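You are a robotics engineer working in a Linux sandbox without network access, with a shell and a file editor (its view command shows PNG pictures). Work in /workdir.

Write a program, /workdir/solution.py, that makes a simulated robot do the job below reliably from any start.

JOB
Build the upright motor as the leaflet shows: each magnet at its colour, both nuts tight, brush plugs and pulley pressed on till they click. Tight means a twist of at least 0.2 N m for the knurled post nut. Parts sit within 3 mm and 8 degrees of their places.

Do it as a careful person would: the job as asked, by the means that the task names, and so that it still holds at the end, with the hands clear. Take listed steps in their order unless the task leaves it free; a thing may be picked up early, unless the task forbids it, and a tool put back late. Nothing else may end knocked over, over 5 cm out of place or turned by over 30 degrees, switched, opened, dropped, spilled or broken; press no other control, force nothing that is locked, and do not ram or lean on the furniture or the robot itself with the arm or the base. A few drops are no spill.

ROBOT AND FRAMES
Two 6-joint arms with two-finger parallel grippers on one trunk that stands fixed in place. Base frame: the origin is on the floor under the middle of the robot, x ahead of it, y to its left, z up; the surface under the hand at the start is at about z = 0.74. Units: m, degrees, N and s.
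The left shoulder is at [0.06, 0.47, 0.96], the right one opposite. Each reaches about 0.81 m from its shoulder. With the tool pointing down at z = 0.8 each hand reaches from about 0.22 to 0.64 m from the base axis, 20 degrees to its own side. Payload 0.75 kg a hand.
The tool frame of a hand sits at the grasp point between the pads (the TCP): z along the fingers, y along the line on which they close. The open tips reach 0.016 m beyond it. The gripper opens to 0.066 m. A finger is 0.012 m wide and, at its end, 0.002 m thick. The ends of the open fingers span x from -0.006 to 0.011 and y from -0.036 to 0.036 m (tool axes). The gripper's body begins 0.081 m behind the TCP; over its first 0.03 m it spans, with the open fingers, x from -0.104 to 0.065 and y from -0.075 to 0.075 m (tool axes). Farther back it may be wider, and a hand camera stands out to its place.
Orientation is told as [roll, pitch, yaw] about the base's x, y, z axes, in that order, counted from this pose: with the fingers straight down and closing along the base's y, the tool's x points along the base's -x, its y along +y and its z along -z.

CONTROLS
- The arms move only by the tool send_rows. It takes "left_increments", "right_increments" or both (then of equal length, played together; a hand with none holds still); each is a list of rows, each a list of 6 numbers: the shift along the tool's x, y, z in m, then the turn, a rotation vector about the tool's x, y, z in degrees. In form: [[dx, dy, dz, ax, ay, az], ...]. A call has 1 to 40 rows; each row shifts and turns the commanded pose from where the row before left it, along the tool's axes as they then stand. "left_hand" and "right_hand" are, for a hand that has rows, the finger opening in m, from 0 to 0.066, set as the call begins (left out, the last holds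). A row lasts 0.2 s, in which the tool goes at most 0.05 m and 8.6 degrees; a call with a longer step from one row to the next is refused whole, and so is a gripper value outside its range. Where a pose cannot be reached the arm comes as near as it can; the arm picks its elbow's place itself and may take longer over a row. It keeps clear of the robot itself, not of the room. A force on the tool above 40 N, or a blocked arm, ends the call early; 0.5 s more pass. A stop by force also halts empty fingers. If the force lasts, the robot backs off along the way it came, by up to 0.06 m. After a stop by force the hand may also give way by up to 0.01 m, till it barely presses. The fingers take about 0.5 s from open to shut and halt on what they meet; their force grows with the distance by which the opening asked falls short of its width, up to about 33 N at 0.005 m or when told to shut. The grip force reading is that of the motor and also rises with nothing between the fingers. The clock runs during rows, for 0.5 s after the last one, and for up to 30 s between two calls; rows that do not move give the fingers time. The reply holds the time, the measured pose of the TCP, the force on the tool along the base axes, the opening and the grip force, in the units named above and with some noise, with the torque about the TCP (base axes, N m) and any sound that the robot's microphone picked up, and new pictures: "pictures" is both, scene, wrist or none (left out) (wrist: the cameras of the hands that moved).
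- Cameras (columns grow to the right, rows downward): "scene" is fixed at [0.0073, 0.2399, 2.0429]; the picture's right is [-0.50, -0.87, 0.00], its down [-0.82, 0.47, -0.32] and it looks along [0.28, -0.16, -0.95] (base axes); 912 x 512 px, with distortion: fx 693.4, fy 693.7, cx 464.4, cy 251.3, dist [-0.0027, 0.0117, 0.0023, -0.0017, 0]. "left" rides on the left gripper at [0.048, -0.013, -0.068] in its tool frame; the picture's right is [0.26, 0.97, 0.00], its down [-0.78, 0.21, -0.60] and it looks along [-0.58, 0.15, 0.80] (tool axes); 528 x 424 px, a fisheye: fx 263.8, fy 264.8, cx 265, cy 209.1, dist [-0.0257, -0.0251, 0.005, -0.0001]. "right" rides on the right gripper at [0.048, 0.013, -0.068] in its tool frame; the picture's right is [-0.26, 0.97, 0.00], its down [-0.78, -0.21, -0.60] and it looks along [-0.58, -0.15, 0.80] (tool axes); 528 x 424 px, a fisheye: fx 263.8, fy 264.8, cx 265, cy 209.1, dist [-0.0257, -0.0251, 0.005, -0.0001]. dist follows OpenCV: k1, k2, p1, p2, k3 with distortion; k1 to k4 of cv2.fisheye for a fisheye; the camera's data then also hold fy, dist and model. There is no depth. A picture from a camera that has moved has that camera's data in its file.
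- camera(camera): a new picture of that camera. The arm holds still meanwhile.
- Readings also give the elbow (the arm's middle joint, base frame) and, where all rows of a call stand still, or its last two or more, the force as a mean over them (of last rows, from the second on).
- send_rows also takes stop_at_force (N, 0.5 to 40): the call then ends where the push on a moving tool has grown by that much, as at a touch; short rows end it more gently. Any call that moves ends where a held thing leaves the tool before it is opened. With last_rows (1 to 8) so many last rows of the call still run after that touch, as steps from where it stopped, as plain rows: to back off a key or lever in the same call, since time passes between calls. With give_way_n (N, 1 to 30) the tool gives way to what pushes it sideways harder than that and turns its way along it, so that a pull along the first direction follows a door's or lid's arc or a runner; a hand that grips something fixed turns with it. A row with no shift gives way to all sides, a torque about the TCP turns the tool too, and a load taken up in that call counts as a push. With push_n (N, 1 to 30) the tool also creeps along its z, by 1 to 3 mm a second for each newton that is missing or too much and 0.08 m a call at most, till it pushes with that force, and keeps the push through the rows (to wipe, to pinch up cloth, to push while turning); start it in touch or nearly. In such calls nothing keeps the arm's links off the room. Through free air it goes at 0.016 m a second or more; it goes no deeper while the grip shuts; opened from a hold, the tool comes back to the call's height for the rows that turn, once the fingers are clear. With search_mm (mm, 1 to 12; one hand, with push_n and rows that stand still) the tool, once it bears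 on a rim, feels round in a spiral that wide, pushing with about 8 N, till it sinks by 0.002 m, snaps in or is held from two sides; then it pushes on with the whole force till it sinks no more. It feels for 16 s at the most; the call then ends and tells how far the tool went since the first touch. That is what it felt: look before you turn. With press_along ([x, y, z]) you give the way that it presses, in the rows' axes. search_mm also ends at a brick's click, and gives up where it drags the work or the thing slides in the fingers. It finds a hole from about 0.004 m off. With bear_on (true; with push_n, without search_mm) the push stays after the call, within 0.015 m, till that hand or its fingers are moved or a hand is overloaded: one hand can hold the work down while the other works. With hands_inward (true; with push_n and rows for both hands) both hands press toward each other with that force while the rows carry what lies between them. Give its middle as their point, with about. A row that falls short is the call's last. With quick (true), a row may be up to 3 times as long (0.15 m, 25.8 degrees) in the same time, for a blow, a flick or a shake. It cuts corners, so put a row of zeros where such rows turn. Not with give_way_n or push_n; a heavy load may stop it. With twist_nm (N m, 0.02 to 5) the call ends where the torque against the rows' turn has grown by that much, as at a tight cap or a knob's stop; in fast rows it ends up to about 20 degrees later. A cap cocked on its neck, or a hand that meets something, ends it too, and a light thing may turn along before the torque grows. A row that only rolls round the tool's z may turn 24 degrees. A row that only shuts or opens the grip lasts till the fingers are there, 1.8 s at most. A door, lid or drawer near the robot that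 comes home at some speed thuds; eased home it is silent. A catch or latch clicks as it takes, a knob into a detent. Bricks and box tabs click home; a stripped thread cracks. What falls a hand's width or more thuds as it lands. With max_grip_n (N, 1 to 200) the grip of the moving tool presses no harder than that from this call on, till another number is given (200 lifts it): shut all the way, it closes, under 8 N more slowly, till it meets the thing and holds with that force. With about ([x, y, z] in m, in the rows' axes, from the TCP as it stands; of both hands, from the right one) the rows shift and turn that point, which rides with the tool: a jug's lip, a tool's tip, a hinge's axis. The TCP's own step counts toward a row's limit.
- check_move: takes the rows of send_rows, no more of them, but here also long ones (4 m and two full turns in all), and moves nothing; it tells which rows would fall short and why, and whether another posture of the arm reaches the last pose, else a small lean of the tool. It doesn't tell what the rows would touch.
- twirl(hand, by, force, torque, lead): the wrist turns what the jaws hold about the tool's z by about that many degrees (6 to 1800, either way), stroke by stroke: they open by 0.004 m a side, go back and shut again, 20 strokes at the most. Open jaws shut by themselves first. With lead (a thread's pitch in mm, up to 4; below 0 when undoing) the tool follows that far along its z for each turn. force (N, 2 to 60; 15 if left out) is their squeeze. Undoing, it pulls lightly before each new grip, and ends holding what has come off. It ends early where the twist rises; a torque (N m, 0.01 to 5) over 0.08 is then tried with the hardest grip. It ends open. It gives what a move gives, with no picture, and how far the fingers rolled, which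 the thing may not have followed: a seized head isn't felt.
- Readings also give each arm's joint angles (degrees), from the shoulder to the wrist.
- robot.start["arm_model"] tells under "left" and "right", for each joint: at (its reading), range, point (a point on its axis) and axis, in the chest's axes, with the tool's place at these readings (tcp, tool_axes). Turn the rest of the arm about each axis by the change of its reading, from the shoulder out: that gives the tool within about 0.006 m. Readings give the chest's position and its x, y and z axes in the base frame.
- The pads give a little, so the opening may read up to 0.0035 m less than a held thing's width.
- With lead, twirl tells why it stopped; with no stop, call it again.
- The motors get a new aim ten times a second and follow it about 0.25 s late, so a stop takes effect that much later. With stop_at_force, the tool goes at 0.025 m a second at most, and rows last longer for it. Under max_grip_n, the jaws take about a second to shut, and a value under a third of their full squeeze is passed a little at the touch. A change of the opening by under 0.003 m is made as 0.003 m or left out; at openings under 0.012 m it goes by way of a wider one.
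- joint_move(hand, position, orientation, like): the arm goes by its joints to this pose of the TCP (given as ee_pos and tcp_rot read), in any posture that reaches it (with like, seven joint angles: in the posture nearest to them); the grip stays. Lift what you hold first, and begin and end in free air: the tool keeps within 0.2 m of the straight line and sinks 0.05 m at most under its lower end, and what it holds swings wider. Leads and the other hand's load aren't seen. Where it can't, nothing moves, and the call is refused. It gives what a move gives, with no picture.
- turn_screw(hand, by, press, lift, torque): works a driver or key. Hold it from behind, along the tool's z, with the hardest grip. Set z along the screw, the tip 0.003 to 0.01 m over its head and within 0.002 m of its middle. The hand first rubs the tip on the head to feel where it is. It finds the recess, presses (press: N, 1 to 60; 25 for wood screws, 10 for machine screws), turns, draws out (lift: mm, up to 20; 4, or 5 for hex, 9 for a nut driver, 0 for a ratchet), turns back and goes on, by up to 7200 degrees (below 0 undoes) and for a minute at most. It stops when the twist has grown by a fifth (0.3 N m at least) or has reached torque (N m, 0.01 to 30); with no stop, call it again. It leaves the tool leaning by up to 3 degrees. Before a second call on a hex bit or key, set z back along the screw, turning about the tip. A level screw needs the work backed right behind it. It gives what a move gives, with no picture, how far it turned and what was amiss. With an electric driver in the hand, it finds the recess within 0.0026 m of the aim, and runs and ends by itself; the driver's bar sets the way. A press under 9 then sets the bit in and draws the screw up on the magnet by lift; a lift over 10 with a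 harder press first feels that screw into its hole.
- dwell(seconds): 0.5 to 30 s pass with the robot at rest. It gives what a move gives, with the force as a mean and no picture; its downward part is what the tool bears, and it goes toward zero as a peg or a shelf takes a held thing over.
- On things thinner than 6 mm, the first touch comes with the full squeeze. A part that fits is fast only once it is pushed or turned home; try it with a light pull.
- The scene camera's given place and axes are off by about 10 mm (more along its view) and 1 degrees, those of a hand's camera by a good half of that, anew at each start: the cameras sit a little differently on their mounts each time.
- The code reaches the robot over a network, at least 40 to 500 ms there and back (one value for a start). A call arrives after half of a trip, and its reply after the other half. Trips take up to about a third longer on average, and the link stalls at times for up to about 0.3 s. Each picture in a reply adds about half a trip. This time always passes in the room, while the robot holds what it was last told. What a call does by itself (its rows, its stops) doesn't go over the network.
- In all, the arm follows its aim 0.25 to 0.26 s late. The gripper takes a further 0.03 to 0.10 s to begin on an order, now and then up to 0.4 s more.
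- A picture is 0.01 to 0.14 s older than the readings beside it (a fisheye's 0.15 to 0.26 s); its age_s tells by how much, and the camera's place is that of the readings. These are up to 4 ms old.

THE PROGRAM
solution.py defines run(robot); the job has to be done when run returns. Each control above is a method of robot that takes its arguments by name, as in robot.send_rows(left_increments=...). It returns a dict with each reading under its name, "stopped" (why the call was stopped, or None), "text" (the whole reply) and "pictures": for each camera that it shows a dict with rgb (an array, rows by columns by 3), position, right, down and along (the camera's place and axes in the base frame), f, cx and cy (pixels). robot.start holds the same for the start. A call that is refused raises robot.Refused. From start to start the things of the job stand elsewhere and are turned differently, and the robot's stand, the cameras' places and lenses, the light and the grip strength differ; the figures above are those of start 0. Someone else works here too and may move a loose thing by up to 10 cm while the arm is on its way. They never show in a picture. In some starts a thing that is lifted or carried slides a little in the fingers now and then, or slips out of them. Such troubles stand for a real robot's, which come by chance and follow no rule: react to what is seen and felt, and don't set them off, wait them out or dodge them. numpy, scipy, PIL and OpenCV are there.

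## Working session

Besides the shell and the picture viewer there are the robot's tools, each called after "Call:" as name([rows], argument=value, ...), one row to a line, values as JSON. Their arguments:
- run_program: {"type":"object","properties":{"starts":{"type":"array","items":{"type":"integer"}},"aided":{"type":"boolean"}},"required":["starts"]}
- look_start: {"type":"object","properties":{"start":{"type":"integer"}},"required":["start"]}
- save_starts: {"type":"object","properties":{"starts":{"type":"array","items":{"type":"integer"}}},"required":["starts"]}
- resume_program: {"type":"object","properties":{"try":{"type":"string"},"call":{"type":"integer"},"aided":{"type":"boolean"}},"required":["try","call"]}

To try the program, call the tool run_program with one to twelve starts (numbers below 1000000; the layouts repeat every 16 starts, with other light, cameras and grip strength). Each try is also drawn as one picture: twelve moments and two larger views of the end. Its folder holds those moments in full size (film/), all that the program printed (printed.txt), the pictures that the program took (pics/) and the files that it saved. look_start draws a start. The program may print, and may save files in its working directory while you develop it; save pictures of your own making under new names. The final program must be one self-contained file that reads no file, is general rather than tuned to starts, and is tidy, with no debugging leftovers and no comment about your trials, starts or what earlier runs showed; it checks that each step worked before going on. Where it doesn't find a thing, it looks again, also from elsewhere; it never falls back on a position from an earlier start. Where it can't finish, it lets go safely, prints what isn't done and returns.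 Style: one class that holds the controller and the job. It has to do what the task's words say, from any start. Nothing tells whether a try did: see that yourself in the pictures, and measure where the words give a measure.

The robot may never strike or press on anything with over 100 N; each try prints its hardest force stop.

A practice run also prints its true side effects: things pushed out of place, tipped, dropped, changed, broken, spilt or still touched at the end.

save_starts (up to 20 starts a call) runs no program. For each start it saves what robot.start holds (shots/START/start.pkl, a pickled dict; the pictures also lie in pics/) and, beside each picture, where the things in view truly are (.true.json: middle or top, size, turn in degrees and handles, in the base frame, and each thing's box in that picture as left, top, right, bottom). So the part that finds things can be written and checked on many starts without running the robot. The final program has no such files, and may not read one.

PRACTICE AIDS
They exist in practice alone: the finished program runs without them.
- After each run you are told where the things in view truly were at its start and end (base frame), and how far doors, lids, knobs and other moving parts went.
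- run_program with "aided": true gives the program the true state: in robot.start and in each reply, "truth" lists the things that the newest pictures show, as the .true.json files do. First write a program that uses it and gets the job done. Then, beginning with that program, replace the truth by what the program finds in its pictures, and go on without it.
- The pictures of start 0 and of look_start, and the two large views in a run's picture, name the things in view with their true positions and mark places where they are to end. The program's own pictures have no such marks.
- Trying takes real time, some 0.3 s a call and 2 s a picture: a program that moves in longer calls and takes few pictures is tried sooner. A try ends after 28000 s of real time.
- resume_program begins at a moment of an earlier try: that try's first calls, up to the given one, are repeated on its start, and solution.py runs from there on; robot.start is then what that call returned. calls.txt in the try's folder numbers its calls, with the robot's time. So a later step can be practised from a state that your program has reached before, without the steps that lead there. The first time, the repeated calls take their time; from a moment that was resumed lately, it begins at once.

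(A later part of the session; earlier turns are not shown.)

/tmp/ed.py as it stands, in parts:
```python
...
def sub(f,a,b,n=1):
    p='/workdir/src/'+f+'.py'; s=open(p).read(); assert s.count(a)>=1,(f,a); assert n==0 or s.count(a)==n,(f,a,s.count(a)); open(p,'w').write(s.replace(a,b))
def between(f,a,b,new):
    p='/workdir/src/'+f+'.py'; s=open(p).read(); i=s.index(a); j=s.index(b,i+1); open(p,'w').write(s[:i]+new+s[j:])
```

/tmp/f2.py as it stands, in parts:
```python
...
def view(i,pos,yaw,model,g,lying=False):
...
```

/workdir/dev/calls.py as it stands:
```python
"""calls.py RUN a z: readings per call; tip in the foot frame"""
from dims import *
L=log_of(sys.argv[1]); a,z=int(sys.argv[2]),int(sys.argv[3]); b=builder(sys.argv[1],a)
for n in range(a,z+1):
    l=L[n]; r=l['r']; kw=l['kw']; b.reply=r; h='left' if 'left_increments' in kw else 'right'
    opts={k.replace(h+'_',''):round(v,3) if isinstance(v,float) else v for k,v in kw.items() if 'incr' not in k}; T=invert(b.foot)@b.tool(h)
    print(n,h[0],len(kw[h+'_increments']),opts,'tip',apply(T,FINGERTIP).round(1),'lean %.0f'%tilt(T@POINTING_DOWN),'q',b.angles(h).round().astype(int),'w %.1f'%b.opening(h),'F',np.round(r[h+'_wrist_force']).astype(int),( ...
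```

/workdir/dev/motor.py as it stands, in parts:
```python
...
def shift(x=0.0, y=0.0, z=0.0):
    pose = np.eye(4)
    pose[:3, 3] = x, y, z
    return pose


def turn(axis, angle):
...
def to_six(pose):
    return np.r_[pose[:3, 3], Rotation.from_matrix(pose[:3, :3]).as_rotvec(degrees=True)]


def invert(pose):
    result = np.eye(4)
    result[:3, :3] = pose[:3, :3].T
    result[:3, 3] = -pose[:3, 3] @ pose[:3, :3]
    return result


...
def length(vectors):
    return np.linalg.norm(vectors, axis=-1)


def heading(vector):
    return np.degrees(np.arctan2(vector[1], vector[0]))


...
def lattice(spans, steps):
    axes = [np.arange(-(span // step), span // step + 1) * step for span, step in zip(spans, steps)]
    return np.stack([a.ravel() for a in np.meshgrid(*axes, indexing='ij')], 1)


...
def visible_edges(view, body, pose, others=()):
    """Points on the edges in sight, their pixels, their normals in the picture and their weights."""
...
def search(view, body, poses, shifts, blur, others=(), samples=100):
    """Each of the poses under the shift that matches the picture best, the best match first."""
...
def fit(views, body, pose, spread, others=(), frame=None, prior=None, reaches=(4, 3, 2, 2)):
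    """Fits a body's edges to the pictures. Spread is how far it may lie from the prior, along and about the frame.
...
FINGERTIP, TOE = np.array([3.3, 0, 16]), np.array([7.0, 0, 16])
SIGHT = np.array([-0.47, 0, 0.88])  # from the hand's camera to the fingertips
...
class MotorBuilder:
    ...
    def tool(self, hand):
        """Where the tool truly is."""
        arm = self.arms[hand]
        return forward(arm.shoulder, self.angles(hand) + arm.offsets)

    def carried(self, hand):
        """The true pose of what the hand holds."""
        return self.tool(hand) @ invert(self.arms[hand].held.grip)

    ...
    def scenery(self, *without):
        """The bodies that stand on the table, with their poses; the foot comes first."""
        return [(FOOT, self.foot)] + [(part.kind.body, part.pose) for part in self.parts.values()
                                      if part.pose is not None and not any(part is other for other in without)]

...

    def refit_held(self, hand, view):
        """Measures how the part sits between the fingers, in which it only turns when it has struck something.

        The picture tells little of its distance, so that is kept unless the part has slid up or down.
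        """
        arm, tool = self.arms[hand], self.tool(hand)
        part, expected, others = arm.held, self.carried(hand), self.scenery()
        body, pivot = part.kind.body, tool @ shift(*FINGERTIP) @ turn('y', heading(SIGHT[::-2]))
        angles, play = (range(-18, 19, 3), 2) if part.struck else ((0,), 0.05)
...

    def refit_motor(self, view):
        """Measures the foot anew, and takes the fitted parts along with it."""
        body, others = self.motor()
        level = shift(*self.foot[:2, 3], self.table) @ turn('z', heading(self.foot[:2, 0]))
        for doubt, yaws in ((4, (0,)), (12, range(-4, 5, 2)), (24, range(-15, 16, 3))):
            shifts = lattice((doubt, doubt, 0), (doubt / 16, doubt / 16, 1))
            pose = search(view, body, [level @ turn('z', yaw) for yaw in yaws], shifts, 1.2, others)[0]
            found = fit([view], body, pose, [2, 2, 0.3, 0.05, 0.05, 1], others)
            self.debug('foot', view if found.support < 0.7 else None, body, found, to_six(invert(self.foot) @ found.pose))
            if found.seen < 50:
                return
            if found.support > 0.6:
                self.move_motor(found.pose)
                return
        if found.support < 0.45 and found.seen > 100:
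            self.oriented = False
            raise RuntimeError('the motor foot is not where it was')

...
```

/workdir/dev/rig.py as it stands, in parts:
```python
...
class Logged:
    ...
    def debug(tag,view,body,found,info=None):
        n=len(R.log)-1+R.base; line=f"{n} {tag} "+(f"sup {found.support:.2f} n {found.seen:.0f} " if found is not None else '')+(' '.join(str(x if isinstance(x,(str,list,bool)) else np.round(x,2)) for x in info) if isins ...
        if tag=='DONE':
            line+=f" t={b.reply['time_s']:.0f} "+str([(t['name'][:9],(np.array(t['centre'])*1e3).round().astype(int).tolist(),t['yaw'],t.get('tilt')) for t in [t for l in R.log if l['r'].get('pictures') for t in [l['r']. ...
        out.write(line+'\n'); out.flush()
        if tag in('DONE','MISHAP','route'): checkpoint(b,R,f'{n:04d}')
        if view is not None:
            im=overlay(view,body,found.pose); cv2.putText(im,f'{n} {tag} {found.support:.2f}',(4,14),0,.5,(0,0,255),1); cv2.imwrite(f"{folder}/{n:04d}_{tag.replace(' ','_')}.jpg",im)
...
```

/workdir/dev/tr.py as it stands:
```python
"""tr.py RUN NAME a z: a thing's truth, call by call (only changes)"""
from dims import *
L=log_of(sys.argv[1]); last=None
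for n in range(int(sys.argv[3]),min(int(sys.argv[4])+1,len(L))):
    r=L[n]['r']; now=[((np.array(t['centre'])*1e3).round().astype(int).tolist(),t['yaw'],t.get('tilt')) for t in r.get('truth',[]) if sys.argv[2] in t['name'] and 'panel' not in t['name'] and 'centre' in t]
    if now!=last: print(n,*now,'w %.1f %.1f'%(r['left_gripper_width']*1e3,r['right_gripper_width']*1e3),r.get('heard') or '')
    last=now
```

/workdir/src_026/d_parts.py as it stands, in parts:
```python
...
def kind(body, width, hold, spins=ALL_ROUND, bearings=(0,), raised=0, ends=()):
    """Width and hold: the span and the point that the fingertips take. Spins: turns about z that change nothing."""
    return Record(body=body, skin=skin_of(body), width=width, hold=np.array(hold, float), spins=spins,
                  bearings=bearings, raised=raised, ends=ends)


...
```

```bash
cd /workdir && W=230 dev/g 034_start27 72 100 | cut -c1-230; cat dev/cases.py; cat dev/held.py; cat dev/rig.py | head -90
```

```text
72 rest sup 0.93 n 108 red magnet [-1.03 -0.04 -0.1 -0. 0. 0.53]
74 rest sup 0.91 n 123 red magnet [-0.2 0.1 -0.26 -0. 0. 0.09]
75 at grasp [-0.55 -0.34 -0.37 0.06 0.03 -0.06]
76 shut 35.5 33.4
78 held sup 0.68 n 112 [-0.28 0.1 0.05 0.07 -0.01 0.18] loose [-0.11 0.29 1.56] slide -0.0
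82 held sup 0.55 n 110 [-1.89 0.02 -0.01 0.12 0.01 -0.15] loose [-1.96 -0.01 -1.06] slide 0.0
82 foot sup 0.83 n 296 [-0.37 0.5 -0.22 -0.02 0.02 0.03]
82 host sup 0.84 n 148 ring [-0.17 -0.28 0.11 0. 0. 0.]
84 held sup 0.54 n 110 [-0.01 0.05 -0.01 0.14 0.01 -0.23] loose [-0.14 -0. -0.67] slide 0.0
84 foot sup 0.81 n 284 [-0.18 0.06 -0. 0.02 -0. -0.06]
84 host sup 0.80 n 168 ring [-0.21 -0.3 0.19 0. -0. 0.]
85 dry [-0.64 -0.34 7.06]
86 peck 45.48 [0. 0.] [0.27 -1.05 -4.69] [1.0, -0.1, 2.0] 35.5
87 slide 37.78 [-1.15 0. -1.37] [1.8, -1.8, 0.4]
88 slide 34.76 [0.21 -0.28 0.34] [0.6, -0.7, 1.9]
89 slide 31.75 [-0.34 -0.57 -0.53] [1.6, -2.2, 2.0]
90 slide 28.73 [-1.35 0.56 -1.89] [-2.5, 2.4, 1.4]
91 slide 25.72 [0.49 -1.16 -1.14] [2.4, -2.5, 1.5]
92 slide 22.71 [-0.33 -0.6 -0.84] [-3.5, 2.6, 2.0]
93 slide 19.69 [-0.31 -1.67 2.21] [0.3, -0.4, 6.9]
94 slide 16.68 [-0.24 -4.1 4.79] [-5.1, 4.3, 6.3]
97 held sup 0.77 n 104 [3.62 -0.08 5.2 -1.62 -9.79 -1.68] loose [3.18 -0.3 2.64] slide -5.55
97 foot sup 0.82 n 306 [0.36 -0.03 0.23 -0.02 -0.01 0.08]
97 host sup 0.85 n 179 ring [-0.6 0.51 0.1 0. -0. 0.]
"""iterate over recorded measurement cases with the current code"""
from dims import *
import fnmatch
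def runs(pat='*'): return [d.split('/')[-2] for p in pat.split(',') for d in sorted(glob.glob(f'/workdir/runs/{p}*/cases'))]
def cases(pattern,pat='*',keep=lambda b,part:True):
    for run in runs(pat):
        files=sorted(glob.glob(f'{rundir(run)}/cases/*.pkl')); sel=[f for f in files if fnmatch.fnmatch(os.path.basename(f)[5:-4],pattern)]
        if not sel or not os.path.exists(rundir(run)+'/log.pkl'): continue
        L=log_of(run); b=blank(); restore(b,b.robot,files[0])
        ft=[t for l in L[:50] for t in l['r'].get('truth',[]) if 'foot' in t['name']]
        C=b.foot@invert(true_pose(ft[-1])) if ft else None; sight0=len(b.sightings)
        for f in sel:
            restore(b,b.robot,f); n=b.robot.base; name=os.path.basename(f)[:-4].split('_')[-1].replace('-',' ')
            for p in b.parts.values(): p.mouths=([s[3] for s in STEPS if s[0]==p.name]+[None])[0]; p.seat=([s[2] for s in STEPS if s[0]==p.name]+[None])[0]
            r=L[n]['r']; hand=[h for h in r['pictures'] if h!='scene'][0]
            part=b.parts.get(name) or b.arms[hand].held
            if not keep(b,part): continue
            v=view_at(b,L,n); b.debug=lambda *a:None
            if b.arms[hand].held and 'refit_held' not in f: v.obstacles.append((b.arms[hand].held.kind.body,b.carried(hand)))
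            t=None
            if part is not None and C is not None and b.surveys==1:
                key={'ring':'yoke ring'}.get(part.name,part.name.replace('left ','').replace('right ',''))
                at=apply(b.carried(hand) if b.arms[hand].held is part else part.pose,part.kind.middle)
                ts=[dict(t,at=apply(C,np.array(t['centre'])*1e3),yaw=t['yaw']+heading(C[:2,0])) for t in r.get('truth',[]) if key in t['name'] and 'centre' in t and 'panel' not in t['name']]
                t=min(ts,key=lambda t:length(t['at']-at),default=None)
            yield Record(run=run,n=n,b=b,view=v,hand=hand,part=part,truth=t,C=C,reply=r)
        del L
"""held.py NAME RUNS: in-hand fits against the truth, chained through each carry"""
from cases import *
np.set_printoptions(precision=1)
last=None; rows=[]; ims=[]; SHOW=os.environ.get("SHOW","").split(); V=os.environ.get('V')
for c in cases('refit_held_*',sys.argv[2],lambda b,p:sys.argv[1] in p.name):
    p,b=c.part,c.b; key=(c.run,p.name,p.home.tobytes())
    if last and last[0]==key: p.grip=last[1]; p.__dict__.update(last[2])
    elif 'magnet' in p.name and c.run<'031':
        prev=[x for x in glob.glob(rundir(c.run)+'/cases/*confirm*') if int(x[-100:].split('/')[-1][:4])<c.n]; L=log_of(c.run); b2=blank(); restore(b2,b2.robot,max(prev)); q=b2.parts[p.name]
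        f=b2.refit_loose(q,view_at(b2,L,b2.robot.base),6); f.pose[2,3]=q.pose[2,3]; y=p.grip[1,3]; p.grip=invert(f.pose)@p.home@p.grip; p.grip[1,3]=y; del L
    if not(last and last[0]==key): p.illusion=0.; first=c.n
    dbg=[l.split() for l in open(rundir(c.run)+'/debug.txt')]
    p.struck=any(l[1]=='peck' and first<int(l[0])<c.n for l in dbg if len(l)>1 and l[0].isdigit())
    out=[]; b.debug=lambda tag,view,body,found,info=None: out.append((found,info))
    before=b.carried(c.hand); ok=b.refit_held(c.hand,c.view); M=b.carried(c.hand); last=(key,p.grip,{k:v for k,v in p.__dict__.items() if k=='illusion'})
    if f"{c.run[9:]}:{c.n}" in SHOW: c.view.obstacles.pop(); ims.append(overlay(c.view,p.kind.body,M))
    if c.truth is None: continue
    t=c.truth; e=apply(M,p.kind.middle)-t['at']; et=tilt(M)-t.get('tilt',0); ey=wrap(heading(M[:2,0])-t['yaw']) if 'magnet' in p.name else 0
    if p.kind is BRIDGE: ey=wrap(2*(heading(M[:2,0])-t['yaw']))/2
    bad=length(e[:2])>1.8 or abs(e[2])>2 or abs(et)>3 or abs(ey)>2.5 or not ok
    rows.append([*e,et,ey,out[-1][0].support])
    if bad or V: print(c.run,c.n,p.name,'S'*p.struck,'%.2f'%out[-1][0].support,'err',e,'tilt %.1f/%d'%(tilt(M),t.get('tilt',0)),'yaw %.1f'%ey,'moved',apply(M,p.kind.middle)-apply(before,p.kind.middle))
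rows=np.array(rows); print(len(rows),'mean',rows.mean(0).round(2),'sd',rows.std(0).round(2))
if ims: sheet(ims)
"""dev harness: logs calls, checkpoints the builder"""
import pickle, numpy as np, time, os, cv2, glob
cv2.setNumThreads(1)
np.set_printoptions(precision=2, suppress=True, linewidth=200)
class Logged:
    base=0
    def __init__(s, robot):
        s._r=robot; s.start=robot.start; s.Refused=robot.Refused; s.log=[dict(name='start',kw={},r=robot.start,tag='')]; s.tag=''
    def __getattr__(s,name):
        def f(**kw):
            r=getattr(s._r,name)(**kw); s.log.append(dict(name=name,kw=kw,r=r,tag=s.tag)); return r
        return f
    def save(s): pickle.dump(s.log,open('log.pkl','wb'))
def truth(r,name): return [t for t in r.get('truth',[]) if name in t['name']]
def true_pose(t):
    """pose of a part (my frames) from a truth entry"""
    import motor as m
    c=np.array(t['centre'])*1e3; n=t['name']; yaw=t['yaw']; h=t['size'][2]*1e3
    if 'foot' in n or 'block' in n: yaw+=90
    if 'plug' in n and c[2]<750: return m.shift(*c)@m.turn('z',yaw)@m.turn('y',-90)@m.shift(z=-15.5)
    if 'plug' in n: h=31
    M=m.shift(*c)@m.turn('z',yaw)@m.shift(z=-h/2)
    return M@m.shift(-5.9) if 'magnet' in n else M
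def layout(s):
    import json
    d={}
    for f in glob.glob(f'/workdir/shots/{s%16}/pics/*.true.json'):
        for t in json.load(open(f))['things']:
            if 'centre' in t and 'size' in t: d[(t['name'],tuple(t['centre']))]=t
    return list(d.values())
def true_poses(things,correct=np.eye(4)):
    import motor as m
    out={}
    for name in [s[0] for s in m.STEPS]+['parts block']:
        key={'ring':'yoke ring','left nut':'nut','right nut':'nut','left plug':'brush plug','right plug':'brush plug'}.get(name,name)
        T=sorted([t for t in things if key in t['name']],key=lambda t:-t['centre'][1])
        if T: out[name]=correct@true_pose(T[-1] if 'right' in name else T[0])
    return out
def fill(b,things,correct=np.eye(4)):
    import motor as m
    for k,v in true_poses(things,correct).items(): b.parts[k].pose=v
    b.area=m.Delaunay(np.vstack([[pose[:2,3] for _,pose in b.scenery()],b.foot[:2,3]+m.lattice((100,150),(100,150))]))
def overlay(view,body,pose,others=(),out=420,half=None):
    import motor as m
    _,uv,_,_=m.visible_edges(view,body,pose,others)
    if not len(uv): uv=np.array([[264.,212]]); half=200
    c=(uv.min(0)+uv.max(0))/2; half=half or (uv.max(0)-uv.min(0)).max()/2+14; s=out/2/half
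    im=cv2.warpAffine(view.lens['rgb'][:,:,::-1],np.array([[-s,0,out/2+s*c[0]],[0,-s,out/2+s*c[1]]]),(out,out),flags=cv2.INTER_CUBIC)
    im=(255*(im/255.)**.75).astype(np.uint8)
    for u in uv: cv2.circle(im,tuple(int(v) for v in (out/2-(u-c)*s)*4),3,(0,255,0),-1,cv2.LINE_8,2)
    return im
KINDS='RING RED_MAGNET BLUE_MAGNET ARMATURE COLLAR BRIDGE NUT PLUG PULLEY BLOCK'.split()
def instrument(b,R,folder='dbg'):
    os.makedirs(folder,exist_ok=True); out=open('debug.txt','a')
    def debug(tag,view,body,found,info=None):
        n=len(R.log)-1+R.base; line=f"{n} {tag} "+(f"sup {found.support:.2f} n {found.seen:.0f} " if found is not None else '')+(' '.join(str(x if isinstance(x,(str,list,bool)) else np.round(x,2)) for x in info) if isinstance(info,tuple) else str(info))
        if tag=='DONE':
            line+=f" t={b.reply['time_s']:.0f} "+str([(t['name'][:9],(np.array(t['centre'])*1e3).round().astype(int).tolist(),t['yaw'],t.get('tilt')) for t in [t for l in R.log if l['r'].get('pictures') for t in [l['r'].get('truth',[])]][-1] if (info.split()[-1] in t['name'] or 'foot' in t['name']) and 'centre' in t and 'size' in t])
        out.write(line+'\n'); out.flush()
        if tag in('DONE','MISHAP','route'): checkpoint(b,R,f'{n:04d}')
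        if view is not None:
            im=overlay(view,body,found.pose); cv2.putText(im,f'{n} {tag} {found.support:.2f}',(4,14),0,.5,(0,0,255),1); cv2.imwrite(f"{folder}/{n:04d}_{tag.replace(' ','_')}.jpg",im)
    b.debug=debug; record_cases(b,R)
def record_cases(b,R):
    os.makedirs('cases',exist_ok=True)
    def wrap(name):
        old=getattr(b,name)
        def f(*a):
            checkpoint(b,R,f"cases/{len(R.log)-1+R.base:04d}_{name}_{a[0] if isinstance(a[0],str) else getattr(a[0],'name','')}".replace(' ','-')); return old(*a)
        setattr(b,name,f)
    for name in 'confirm refit_held refit_motor refit_host gap_under'.split(): wrap(name)
def checkpoint(b,R,name):
    d={k:v for k,v in b.__dict__.items() if k not in('robot','debug','reply') and not callable(v)}
    import sys; m=sys.modules[type(b).__module__]
    kinds={id(getattr(m,k)):k for k in KINDS}
    class P(pickle.Pickler):
        def persistent_id(s,o): return kinds.get(id(o))
    with open(f'{name}.pkl' if '/' in name else f'ck_{name}.pkl','wb') as f: P(f).dump((d,len(R.log)-1+R.base))
def restore(b,R,path):
    import motor as m
    class U(pickle.Unpickler):
        def persistent_load(s,k): return getattr(m,k.upper(),None)
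    d,R.base=U(open(path,'rb')).load(); b.__dict__.update(d); b.robot=R; b.reply=R.start
    if isinstance(b.sightings,list): b.sightings={(h,*q):(s,1) for h,q,s in b.sightings}
    names=[s[0] for s in m.STEPS]; last=max([i for i,n in enumerate(names) if b.parts[n].fitted or any(a.held is b.parts[n] for a in b.arms.values())],default=-1)
    for i,n in enumerate(names+['parts block']):
        if not hasattr(b.parts[n],'done'): b.parts[n].done=i<last
        if not hasattr(b.parts[n],'failures'): b.parts[n].failures=[]
def notes(r): return [l for l in r['text'].split('\n') if not l.startswith(('left_','right_','chest','left joints','right joints'))]
def all_truth(log):
```

```bash
cd /workdir && cat dev/ed.py && cat dev/dims.py | head -50 && cat dev/wrapper.py && ls runs | tail -30 && cat > /tmp/e1.py <<'EOF'
from ed import *
between('f_seeing','    def refit_held(self, hand, view):','    def refit_motor(self, view):','''    def fit_held(self, hand, view, loosened):
        """Fits the part between the fingers, in which it only turns when it has been loosened.

        The picture tells little of its distance, so that is kept unless the part has slid up or down.
        """
        part, expected, others = self.arms[hand].held, self.carried(hand), self.scenery()
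        body, pivot = part.kind.body, self.tool(hand) @ shift(*FINGERTIP) @ turn('y', heading(SIGHT[::-2]))
        angles, play = (range(-18, 19, 3), 2) if loosened else ((0,), 0.05)

        def change(found):
            return to_six(invert(pivot) @ found.pose @ invert(expected) @ pivot)

        def merit(found):
            return found.seen * (found.support - 0.3 - length(change(found) * [1, 2, 1, 0.5, 0.5, 0.5]) / 90)

        poses = [pivot @ turn('y', angle) @ invert(pivot) @ expected for angle in angles]
        poses = search(view, body, poses, lattice((5, 2, 8), (0.5, 0.5, 1)) @ pivot[:3, :3].T, 1.0, others)
        found = max((fit([view], body, pose, [1.5, 0.5, 1.5, play + 0.3, play, play + 0.5], others, frame=pivot)
                     for pose in (expected, *poses[:5])), key=merit)
        moved, up = change(found)[:3] - [0, 0, part.illusion], pivot[2, :3]
        trust = up / np.square([0.4, 2, 1.2])
        slide, noise = trust @ moved / (trust @ up), max(2.2, 3.5 / np.sqrt(trust @ up))
        slide *= slide < -noise or loosened and slide > noise
        found = fit([view], body, found.pose, [1.5, 0.5, 0.1, play + 0.3, play, play + 0.5], others, frame=pivot,
                    prior=shift(z=slide) @ expected)
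        found.illusion = np.clip(part.illusion + 0.5 * (moved[2] - slide * up[2]), -2, 2)
        self.debug('held', view, body, found, (change(found), 'loose', moved, 'slide', slide, loosened))
        return found

    def refit_held(self, hand, view):
        """Measures how the part sits between the fingers, and tells whether it could be made out."""
        part = self.arms[hand].held
        found = self.fit_held(hand, view, part.struck)
        if found.support < 0.65 and not part.struck:
            turned = self.fit_held(hand, view, True)
            found = turned if turned.support > found.support + 0.12 else found
        if found.support > 0.45:
            part.grip, part.illusion = invert(found.pose) @ self.tool(hand), found.illusion
        view.obstacles.append((part.kind.body, self.carried(hand)))
        return found.support > 0.45

''')
EOF
./py /tmp/e1.py && ./build && V=1 ./py dev/held.py magnet 034_start27
```

```text
import re
def sub(f,a,b,n=1):
    p='/workdir/src/'+f+'.py'; s=open(p).read(); assert s.count(a)>=1,(f,a); assert n==0 or s.count(a)==n,(f,a,s.count(a)); open(p,'w').write(s.replace(a,b))
def between(f,a,b,new):
    p='/workdir/src/'+f+'.py'; s=open(p).read(); i=s.index(a); j=s.index(b,i+1); open(p,'w').write(s[:i]+new+s[j:])
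"""offline: rebuild views from a run's log, fit model dimensions"""
from rig import *
from motor import *
import sys, motor
class Fake:
    def __init__(s,start): s.start=start
def blank(start=None):
    old=MotorBuilder.camera_mount; MotorBuilder.camera_mount=lambda s,h:shift(48,-13*HANDS[h],-68)
    b=MotorBuilder(Fake(start or pickle.load(open('/workdir/shots/0/start.pkl','rb')))); MotorBuilder.camera_mount=old; return b
def rundir(run): return sorted(glob.glob(f'/workdir/runs/{run}*'),key=len)[0]
def builder(run,n):
    """state at the last checkpoint at or before call n"""
    b=blank(); f=rundir(run)+'/ck_cal.pkl' if n=='cal' else [f for f in sorted(glob.glob(rundir(run)+'/ck_0*.pkl')+glob.glob(rundir(run)+'/ck_1*.pkl')) if int(f[-8:-4])<=n][-1]
    restore(b,b.robot,f); return b
def log_of(run): return pickle.load(open(rundir(run)+'/log.pkl','rb'))
def view_at(b,L,n,base=0):
    r=L[n-base]['r']; b.reply=r; hand=[h for h in r['pictures'] if h!='scene'][0]
    v=make_view(r['pictures'][hand]); v.hand,v.angles,v.jaws,v.n=hand,b.angles(hand),fingers(b.opening(hand)),n
    return b.situate(v)
def talk(b): b.debug=lambda tag,view,body,found,info=None: print(tag,f"sup {found.support:.2f} n {found.seen:.0f}" if found else '',*([x if isinstance(x,(str,list,bool)) else np.round(x,2) for x in info] if isinstance(info,tuple) else [info]))
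def dimfit(model,g,free,items,reaches=(5,4,3,2,2),sig=2.,pose_sd=(10,10,10,5,5,.01)):
    """items: [view, pose, others, group]; poses in a group move together (in the body frame)"""
    g0=dict(g); groups=sorted({it[3] for it in items}); nf=len(free)
    for reach in reaches:
        A=[];D=[];W=[]
        for v,M,others,grp in items:
            eye=apply(invert(M),v.camera[:3,3]); body=model(g); E=outline(body,eye)
            ok=~hidden(body,E[:,:3],eye)&in_sight(v,apply(M,E[:,:3]),others); i=np.flatnonzero(ok)
            P=apply(M,E[i,:3]); uv=project(v,P); al=(project(v,P+.05*E[i,3:6]@M[:3,:3].T)-uv)/.05; sc=length(al)+1e-9; n=al[:,::-1]*[1,-1]/sc[:,None]
            d,st=nearest_edges(v,uv,n,reach); J=np.zeros((len(i),nf+6*len(groups)))
            for a,key in enumerate(free):
                for e in (.002,-.002):
                    E2=outline(model({**g,key:g[key]+e}),eye)
                    if len(E2)==len(E): J[:,a]=((project(v,apply(M,E2[i,:3]))-uv)*n).sum(1)/e; break
            k=nf+6*groups.index(grp)
            J[:,k:k+6]=np.stack([((project(v,apply(M@from_six(e),E[i,:3]))-uv)*n).sum(1)/1e-3 for e in np.eye(6)*1e-3],1)
            A.append(J);D.append(d);W.append(np.minimum(st,20)/20*E[i,6]*np.minimum(1,sc/1.5))
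        A=np.vstack(A);d=np.concatenate(D);w0=np.concatenate(W);x=np.zeros(A.shape[1])
        pr=np.r_[np.full(nf,1/sig**2),np.tile(1/np.square(pose_sd),len(groups))]; b0=np.r_[[g0[k]-g[k] for k in free],np.zeros(6*len(groups))]
        for c in (reach,reach/2,reach/3,reach/4):
            w=w0/(1+((d-A@x)/c)**2); H=A.T@(A*w[:,None])+np.diag(pr); x=np.linalg.solve(H,A.T@(w*d)+pr*b0)
        for a,key in enumerate(free): g[key]+=x[a]
        for it in items: k=nf+6*groups.index(it[3]); it[1]=it[1]@from_six(x[k:k+6])
    sd=np.sqrt(np.diag(np.linalg.inv(H)))[:nf]*.5
    print('med res',np.median(np.abs(d-A@x)[w0>0]).round(3),{k:f'{g[k]:.2f}±{s:.2f}' for k,s in zip(free,sd)})
def sheet(ims,cols=4,out='/workdir/v/a.png'):
    ims=list(ims); cols=min(cols,len(ims))
    while len(ims)%cols: ims.append(ims[0]*0)
    cv2.imwrite(out,np.vstack([np.hstack(ims[i:i+cols]) for i in range(0,len(ims),cols)]))
def crop(view,centre,half,out=500,gamma=.75):
import sys, traceback
sys.path.insert(0, '/workdir/dev')
from rig import Logged, instrument
import motor


def run(robot):
    R = Logged(robot)
    try:
        b = motor.MotorBuilder(R)
        instrument(b, R)
        b.build()
        print('time', R.log[-1]['r']['time_s'], 'calls', len(R.log))
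    except Exception:
        traceback.print_exc(file=sys.stdout)
    finally:
        R.save()
028_start13
028_start19
029_start19
030_start0
030_start1
030_start10
030_start12
030_start13
030_start2
030_start5
030_start8
031_start0
031_start1
031_start12
031_start13
031_start2
031_start8
032_start13
033_start13
033_start16
033_start18
033_start27
033_start41
033_start8
034_start13
034_start16
034_start17
034_start27
034_start3
034_start8
034_start27 78 red magnet  0.68 err [ 0.  -0.5 -0.1] tilt 1.4/1 yaw -0.1 moved [0.2 0.2 0.2]
034_start27 82 red magnet  0.81 err [ 0.5 -0.4 -0.5] tilt 7.6/7 yaw 0.8 moved [-0.2 -0.9 -4.1]
034_start27 84 red magnet  0.81 err [ 0.  -0.5 -0.4] tilt 7.8/8 yaw 0.8 moved [ 0. -0.  0.]
034_start27 97 red magnet S 0.85 err [ 0.7 -0.2  0.1] tilt 2.8/3 yaw 0.6 moved [-0.  -1.5 -0.3]
034_start27 102 red magnet S 0.82 err [0.3 0.2 0.2] tilt 11.9/12 yaw -0.2 moved [ 0. -0.  0.]
034_start27 124 blue magnet  0.89 err [ 0.5 -0.8 -0.5] tilt 2.2/2 yaw -0.4 moved [ 0.1 -0.2  0.1]
034_start27 128 blue magnet  0.85 err [-0.2 -0.2  0.7] tilt 12.0/12 yaw -0.9 moved [ 0.1  0.2 -0.1]
034_start27 131 blue magnet  0.84 err [ 0.1 -0.6  0.8] tilt 12.2/12 yaw -0.5 moved [ 0. -0. -0.]
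8 mean [ 0.2 -0.4  0.1  0.1 -0.   0.8] sd [0.3 0.3 0.5 0.3 0.6 0.1]
```

```bash
cd /workdir && for p in ring armature collar bridge nut plug pulley; do echo == $p; ./py dev/held.py $p 031,033 2>&1 | tail -8 | cut -c1-170; done
```

```text
== ring
48 mean [-0.4  0.1  0.3 -0.   0.   0.8] sd [0.4 0.4 0.6 0.5 0.  0.1]
== armature
031_start2 138 armature  0.68 err [-2.4  1.5  1. ] tilt 2.6/3 yaw 0.0 moved [-0.2 -0.1 -0.4]
24 mean [-0.1  0.1  0.1  0.1  0.   0.8] sd [0.8 0.8 0.6 0.3 0.  0.1]
== collar
031_start1 157 collar  0.91 err [ 2.3 -0.4 -0.2] tilt 1.4/1 yaw 0.0 moved [ 0.2 -0.1  0.3]
18 mean [0.2 0.2 0.2 0.2 0.  0.8] sd [0.8 0.5 0.7 0.2 0.  0.1]
== bridge
033_start41 337 bridge  0.38 err [0.8 1.8 3.4] tilt 5.8/1 yaw 0.2 moved [ 0. -0. -0.]
033_start41 339 bridge  0.67 err [-0.3  0.9  1.2] tilt 5.8/2 yaw -0.4 moved [ 0.7 -0.3 -4.1]
033_start41 360 bridge  0.64 err [0.6 1.1 1.1] tilt 4.1/1 yaw 0.4 moved [-0.5 -0.  -2.9]
033_start41 376 bridge S 0.61 err [-0.2  1.8  0.7] tilt 4.2/1 yaw 0.5 moved [ 0.1 -0.1 -0. ]
033_start41 381 bridge S 0.66 err [0.5 1.  0.6] tilt 0.4/4 yaw -0.2 moved [-0.  -0.1 -0. ]
033_start41 389 bridge S 0.66 err [0.2 1.1 1.1] tilt 0.9/5 yaw 0.7 moved [-0.  -0.1 -0. ]
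033_start41 393 bridge S 0.65 err [-0.   1.3  0.5] tilt 0.5/4 yaw -0.3 moved [ 0.1 -0.1 -0.1]
29 mean [0.1 0.2 0.5 0.6 0.1 0.8] sd [0.5 1.1 1.3 2.2 0.4 0.1]
== nut
031_start0 315 right nut  0.76 err [ 1.8 -2.1 -0.4] tilt 1.7/2 yaw 0.0 moved [-0.5  0.5 -0.3]
36 mean [0.  0.1 0.1 0.1 0.  0.8] sd [0.7 0.6 0.6 0.6 0.  0.1]
== plug
033_start18 615 left plug  0.85 err [-0.1 -0.8 -5.7] tilt 2.8/0 yaw 0.0 moved [-1.  -0.8 -5.8]
033_start18 617 left plug  0.86 err [-0.8 -1.2 -5.9] tilt 3.0/0 yaw 0.0 moved [-0.1 -0.   0. ]
033_start18 643 right plug  0.81 err [-1.1  0.7 -5.5] tilt 2.1/0 yaw 0.0 moved [-1.2  1.  -6.3]
033_start18 645 right plug  0.82 err [-1.2  0.6 -5.8] tilt 2.5/1 yaw 0.0 moved [-0.1 -0.  -0. ]
033_start41 605 left plug  0.68 err [-0.6  1.3 -3.1] tilt 0.3/0 yaw 0.0 moved [-0.7  1.  -3.1]
033_start41 607 left plug  0.67 err [-1.5  1.2 -2.9] tilt 0.4/0 yaw 0.0 moved [-0.2  0.3  0.1]
033_start41 645 right plug  0.69 err [ 0.6 -2.2  1.3] tilt 89.2/89 yaw 0.0 moved [ 0.  -0.2  0.5]
125 mean [-1.1  0.8 -2.5  0.1  0.   0.8] sd [2.8 1.9 3.1 2.1 0.  0.1]
== pulley
031_start1 657 pulley  0.73 err [ 1.   1.8 -0.1] tilt 0.2/0 yaw 0.0 moved [-0.   0.1 -0. ]
16 mean [0.1 0.5 0.1 0.5 0.  0.7] sd [0.6 0.6 0.7 0.9 0.  0.1]
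```

```bash
cd /workdir && W=200 dev/g 033_start8 168 195 | cut -c1-200; ./py dev/calls.py 033_start8 170 179 | cut -c1-330; W=200 dev/g 033_start41 322 350 | cut -c1-200
```

```text
170 held sup 0.85 n 100 [-0.05 0.16 0.01 0.53 -0.2 0.57] loose [-0.01 -0.02 -0.22] slide 0.0
170 foot sup 0.79 n 268 [0.14 -0.29 -0.1 0.01 -0.01 0.]
170 host sup 0.89 n 97 ring [-0.49 -0.21 0.04 0. -0. 0.]
170 MISHAP the blue magnet has turned between the fingers
172 held sup 0.90 n 99 [0.11 -0.05 0.02 -0.25 -0.04 -0.39] loose [0.23 -0.59 1.43] slide -0.0
173 reach ['right hand out of reach, approached as far as the arm can: row 3 (row 3: joint 2 at its end (1 is at the shoulder); short by 0.005 m and 0.0 degrees)']
174 reach ['right hand out of reach, approached as far as the arm can: row 8 (row 8: joint 2 at its end (1 is at the shoulder); short by 0.002 m and 0.0 degrees)']
175 reach ['right hand out of reach, approached as far as the arm can: row 6 (row 6: joint 2 at its end (1 is at the shoulder); short by 0.0 m and 0.0 degrees)']
176 reach ['right hand out of reach, approached as far as the arm can: row 7 (row 7: joint 2 at its end (1 is at the shoulder); short by 0.001 m and 0.0 degrees)']
176 unsettled [33.47 -11.69 -4.88 0.11 0.21 -0.01]
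177 reach ['right hand out of reach, approached as far as the arm can: row 1 (row 1: joint 2 at its end (1 is at the shoulder); short by 0.003 m and 0.0 degrees)']
177 set down [31.7 15.41 12.67 0.12 -0.1 0.01]
179 route blue magnet [('r', 1.1), ('r', 1.5)] 10.0 5.98 36.8
182 rest sup 0.20 n 104 blue magnet [10.54 -8.88 0. -0. 0. 13.8]
182 MISHAP the blue magnet is not where it was
192 spotted sup 0.29 n 89 blue magnet 0.08 [-219.43 221.26 19.84] 0.0
192 spotted sup 0.58 n 344 blue magnet 0.34 [-139.62 120.81 6.47] 90.0
195 spot sup 0.84 n 309 right
170 r 1 {'pictures': 'wrist'} tip [ -0.  -13.9  84.3] lean 4 q [ 51  50  54  -2  83 -47] w 35.3 F [1 1 2]  
171 r 31 {} tip [-122.   113.9   60.7] lean 2 q [67 61 37  1 84 16] w 35.3 F [1 1 2]  
172 r 1 {'pictures': 'wrist'} tip [-122.1  113.8   60.5] lean 2 q [67 61 37  1 84 16] w 35.3 F [0 2 2]  
173 r 8 {} tip [-117.6  125.1   51.5] lean 2 q [67 70 20  1 92 16] w 35.3 F [-1 -5  0]  
174 r 9 {'give_way_n': 30} tip [-120.8  127.8   42.4] lean 2 q [67 70 22  1 90 17] w 35.3 F [1 3 1]  
175 r 9 {'give_way_n': 30} tip [-122.9  125.3   43.3] lean 2 q [67 70 21  1 91 17] w 35.3 F [ -4 -10   1]  
176 r 9 {'give_way_n': 30} tip [-122.7  126.9   43.7] lean 2 q [67 71 20  1 91 17] w 35.3 F [-3 -8  1]  
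177 r 21 {} tip [-122.7  127.2   43.7] lean 2 q [67 71 20  1 91 17] w 35.3 F [-2 -5  2]  
178 r 4 {'hand': 0.063} tip [-123.2  126.1   42.1] lean 2 q [67 71 21  1 91 17] w 63.4 F [-2 -4  0]  
179 r 9 {} tip [-128.1  114.7   65.2] lean 2 q [67 62 33  1 88 17] w 63.4 F [ 4 10 -2]  
323 rest sup 0.86 n 226 bridge [-0.21 0.13 -0.46 0. -0. -0.06]
324 at grasp [-0.71 0.06 -0.12 -0.09 -0.52 -0.04]
325 shut 27.3 33.2
327 held sup 0.75 n 214 [1.9 -0.06 0.09 0.04 -0. 0.06] loose [1.96 0. 0.59] slide 0.0
332 held sup 0.34 n 211 [-0.51 -0.19 0.02 0.06 -0. -0.79] loose [-0.41 0.05 3.96] slide -0.0
332 foot sup 1.00 n 16 [-0.02 -0.76 0.01 0.01 -0.01 -0.18]
332 host sup 0.79 n 14 armature [-0. 0.01 0. -0.21 0.65 0.]
336 held sup 0.34 n 214 [-0.28 -0.76 0.03 0.07 0. 0.05] loose [-0.37 0.1 3.9] slide -0.0
336 foot sup 0.97 n 20 [0.07 -0.97 0.03 0.01 -0.01 -0.06]
336 host sup 0.82 n 28 armature [0. -0.01 -0.01 -0.04 0.63 0.]
337 held sup 0.34 n 213 [-0.3 -0.77 0.04 0.07 0. 0.16] loose [-0.36 0.09 3.88] slide -0.0
337 foot sup 0.98 n 19 [0.13 -0.87 0.01 0.01 -0.01 -0.06]
337 host sup 0.84 n 26 armature [0. -0.01 -0.01 -0.12 0.59 -0.]
337 MISHAP the bridge cannot be made out between the fingers
339 held sup 0.65 n 211 [-0.44 0.03 5.33 0.08 -0.01 -0.01] loose [-0.47 0.09 5.55] slide -5.35
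343 unsettled [0.76 -0.67 -0.43 0.12 0.18 -0.07]
344 set down [-1.1 -0.84 0.27 0.02 0.48 0.14]
346 route bridge [('l', 3.2), ('l', 5.9)] 40.0 40.01 28
349 rest sup 0.96 n 163 bridge [0.61 0.01 -0.5 -0. 0. 0.09]
```

```bash
cd /workdir && W=200 dev/g 033_start18 600 622 | cut -c1-200; V=1 ./py dev/held.py plug 033_start18 | cut -c1-170
```

```text
602 rest sup 0.92 n 111 left plug [-0.12 -0.75 -2.7 0.08 -0. -0.]
606 rest sup 0.93 n 91 left plug [-0.09 -0.05 -0.01 0.29 0. 0.]
607 at grasp [-0.22 1. -0.94 0.1 0.06 -0.21]
608 shut 11.5 33.2
610 held sup 0.83 n 62 [-0.65 0.02 0.01 -0.06 0. -0.03] loose [-0.64 0.09 0.49] slide 0.0
615 held sup 0.64 n 60 [0.2 0.8 5.85 -0.01 -0. -0.03] loose [0.29 1.06 8.92] slide -5.99
615 foot sup 0.85 n 370 [0.46 -0.87 0.08 -0.02 0.02 -0.18]
615 host sup 0.93 n 80 bridge [-0.44 -0.12 0.05 -0. 0. -0.34]
617 held sup 0.69 n 59 [0.18 0.11 0. -0.04 -0. -0.02] loose [0.09 0.24 1.35] slide -0.0
617 foot sup 0.84 n 365 [-0.03 0.11 0.16 -0. 0. -0.03]
617 host sup 0.93 n 78 bridge [-0.56 -0.1 0.06 0. 0. -0.28]
618 dry [-1.03 -0.75 6.74]
619 peck 83.27 [0. 0.] [-0.56 -1.07 -5.2] [1.7, 0.1, 2.1] 11.5
620 lower 64.97 [-0.68 -0.53 -0.22] [1.0, -0.8, 3.3]
621 press 5 [-0.51 13.66 81.32] [2.9, -0.8, 6.0]
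622 press 10 [-0.55 13.72 81.13] [2.4, -1.2, 10.0]
033_start18 589 left plug  0.79 err [-1.7 -0.2  0.5] tilt 88.6/89 yaw 0.0 moved [0.7 0.1 0.4]
033_start18 592 left plug  0.73 err [-0.1  0.6  1.4] tilt 90.6/91 yaw 0.0 moved [ 0.  -0.1  0. ]
033_start18 610 left plug  0.83 err [-0.5 -1.1  0.2] tilt 90.1/90 yaw 0.0 moved [ 0.  -0.1  0.6]
033_start18 615 left plug  0.85 err [-0.1 -0.8 -5.7] tilt 2.8/0 yaw 0.0 moved [-1.  -0.8 -5.8]
033_start18 617 left plug  0.86 err [-0.8 -1.2 -5.9] tilt 3.0/0 yaw 0.0 moved [-0.1 -0.   0. ]
033_start18 639 right plug  0.82 err [-0.  -0.1 -0.4] tilt 89.4/89 yaw 0.0 moved [-0.1  0.1 -0.3]
033_start18 643 right plug  0.81 err [-1.1  0.7 -5.5] tilt 2.1/0 yaw 0.0 moved [-1.2  1.  -6.3]
033_start18 645 right plug  0.82 err [-1.2  0.6 -5.8] tilt 2.5/1 yaw 0.0 moved [-0.1 -0.  -0. ]
8 mean [-0.7 -0.2 -2.6  1.2  0.   0.8] sd [0.6 0.8 3.1 1.3 0.  0. ]
```

```bash
cd /workdir && ./show 033_start18 0610_held 0615_held 0617_held 0643_held; ./py dev/tr.py 033_start18 'plug' 608 626 | cut -c1-200
```

```text
608 ([540, 198, 747], 174.0, 90) ([551, -62, 746], 14.0, 90) w 11.5 65.9 
609 ([540, 198, 766], 173.0, 90) ([551, -62, 746], 14.0, 90) w 11.5 65.9 
611 ([473, 137, 881], 42.0, 25) ([551, -62, 746], 14.0, 90) w 11.5 65.9 
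612 ([448, 123, 864], 73.0, 1) ([551, -62, 746], 14.0, 90) w 11.5 65.9 
613 ([448, 125, 854], 74.0, 1) ([551, -62, 746], 14.0, 90) w 11.5 65.9 
614 ([448, 124, 851], 74.0, 0) ([551, -62, 746], 14.0, 90) w 11.5 65.9 
615 ([447, 124, 851], 74.0, 0) ([551, -62, 746], 14.0, 90) w 11.5 65.9 
616 ([447, 125, 851], 74.0, 0) ([551, -62, 746], 14.0, 90) w 11.5 65.9 
619 ([448, 124, 839], 74.0, 0) ([551, -62, 746], 14.0, 90) w 11.5 65.9 
620 ([447, 124, 826], 73.0, 0) ([551, -62, 746], 14.0, 90) w 11.5 65.9 
621 ([447, 124, 823], 74.0, 0) ([551, -62, 746], 14.0, 90) w 11.5 65.9 
623 ([448, 124, 822], 74.0, 0) ([551, -62, 746], 14.0, 90) w 11.5 65.9 snap
```

View /workdir/v/a.png

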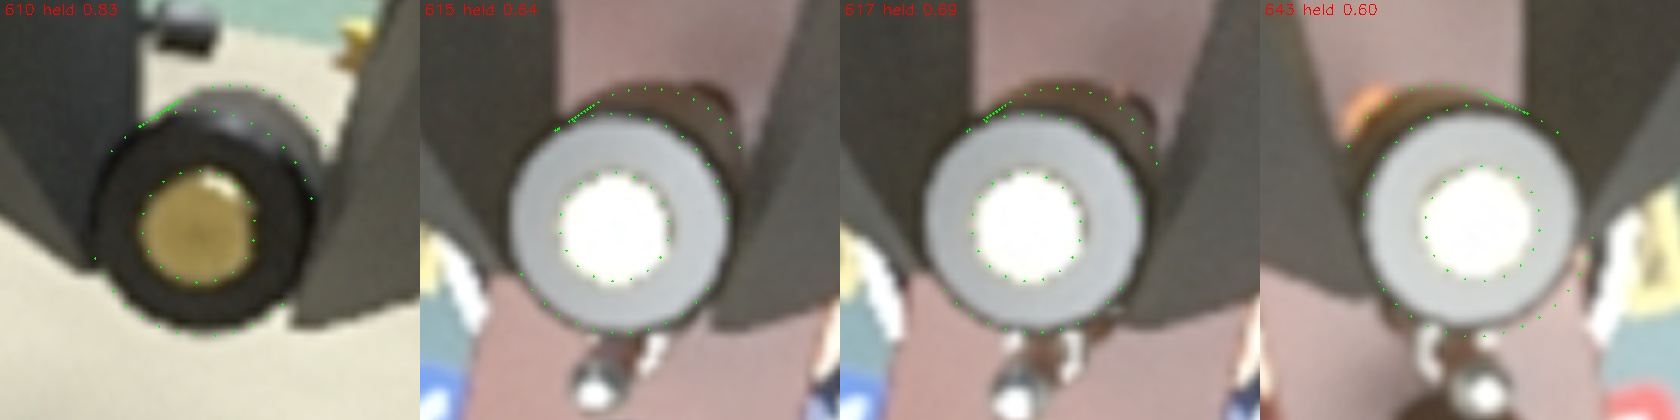

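```bash
cd /workdir && cat > /tmp/e1.py <<'EOF'
from ed import *
sub('f_seeing','''        trust = up / np.square([0.4, 2, 1.2])
''','''        trust = up / np.square([0.4, 2, max(1.2, 42 / part.kind.width)])
''')
sub('f_seeing','''        found = fit([view], body, found.pose, [1.5, 0.5, 0.1, play + 0.3, play, play + 0.5], others, frame=pivot,
                    prior=shift(z=slide) @ expected)
''','''        import os
        if os.environ.get('RAY'):
            ray = visible_edges(view, body, found.pose, others)[0].mean(0) - view.camera[:3, 3]
            found.pose = shift(*ray * (slide * up[2] - change(found)[2]) / (ray @ pivot[:3, 2])) @ found.pose
        else:
            found = fit([view], body, found.pose, [1.5, 0.5, 0.1, play + 0.3, play, play + 0.5], others, frame=pivot,
                    prior=shift(z=slide) @ expected)
''')
EOF
./py /tmp/e1.py && ./build && for R in "" 1; do ( for p in plug collar nut pulley bridge armature ring; do echo == $R $p `RAY=$R ./py dev/held.py $p 031,033 2>&1 | tee /tmp/held_$p$R.txt | tail -1` bad `wc -l < /tmp/held_$p$R.txt`; done;  echo == $R magnet `RAY=$R ./py dev/held.py magnet 034 2>&1 | tee /tmp/held_magnet$R.txt | tail -1` ) > /tmp/o$R.txt & done; wait; cat /tmp/o.txt /tmp/o1.txt
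```

```text
== plug 125 mean [-0.8 0.6 0.7 -0.2 0. 0.7] sd [2.6 1. 1.2 1.8 0. 0.1] bad 50
== collar 18 mean [0.2 0.2 0.2 0.2 0. 0.8] sd [0.8 0.5 0.7 0.2 0. 0.1] bad 2
== nut 36 mean [0. 0.1 0.1 0.1 0. 0.8] sd [0.7 0.6 0.6 0.6 0. 0.1] bad 2
== pulley 16 mean [0. 0.5 0.1 0.5 0. 0.7] sd [0.6 0.6 0.7 0.9 0. 0.1] bad 2
== bridge 29 mean [0.1 0.2 0.7 0.6 0.1 0.8] sd [0.6 1.2 1.6 2.2 0.4 0.2] bad 13
== armature 24 mean [-0.1 0.1 0.1 0.1 0. 0.8] sd [0.8 0.8 0.6 0.3 0. 0.1] bad 2
== ring 48 mean [-0.4 0.1 0.3 -0. 0. 0.8] sd [0.4 0.4 0.6 0.5 0. 0.1] bad 1
== magnet 42 mean [-0.1 -0.4 -0. -0. 0. 0.8] sd [0.5 0.4 0.5 0.3 0.5 0.1]
== 1 plug 125 mean [-0.9 0.4 0.6 0.9 0. 0.8] sd [2.5 1.5 1.4 4. 0. 0.1] bad 67
== 1 collar 18 mean [0.2 0.2 0.2 0.2 0. 0.8] sd [0.8 0.5 0.7 0.2 0. 0.1] bad 2
== 1 nut 36 mean [-0. 0.1 0.2 -0. 0. 0.8] sd [0.7 0.6 0.6 0.4 0. 0.1] bad 2
== 1 pulley 16 mean [0.1 0.5 0.2 0.1 0. 0.8] sd [0.6 0.6 0.7 0.2 0. 0. ] bad 3
== 1 bridge 29 mean [ 0.1 0.3 0.8 -0.3 0. 0.9] sd [0.6 1.2 1.6 0.7 0.3 0.1] bad 9
== 1 armature 24 mean [-0.1 0.1 0.2 0. 0. 0.8] sd [0.8 0.9 0.6 0.3 0. 0. ] bad 2
== 1 ring 48 mean [-0.4 -0. 0.3 0. 0. 0.8] sd [0.5 0.4 0.5 0.5 0. 0.1] bad 1
== 1 magnet 42 mean [-0.1 -0.4 0. -0. 0. 0.8] sd [0.5 0.5 0.5 0.3 0.4 0.1]
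```

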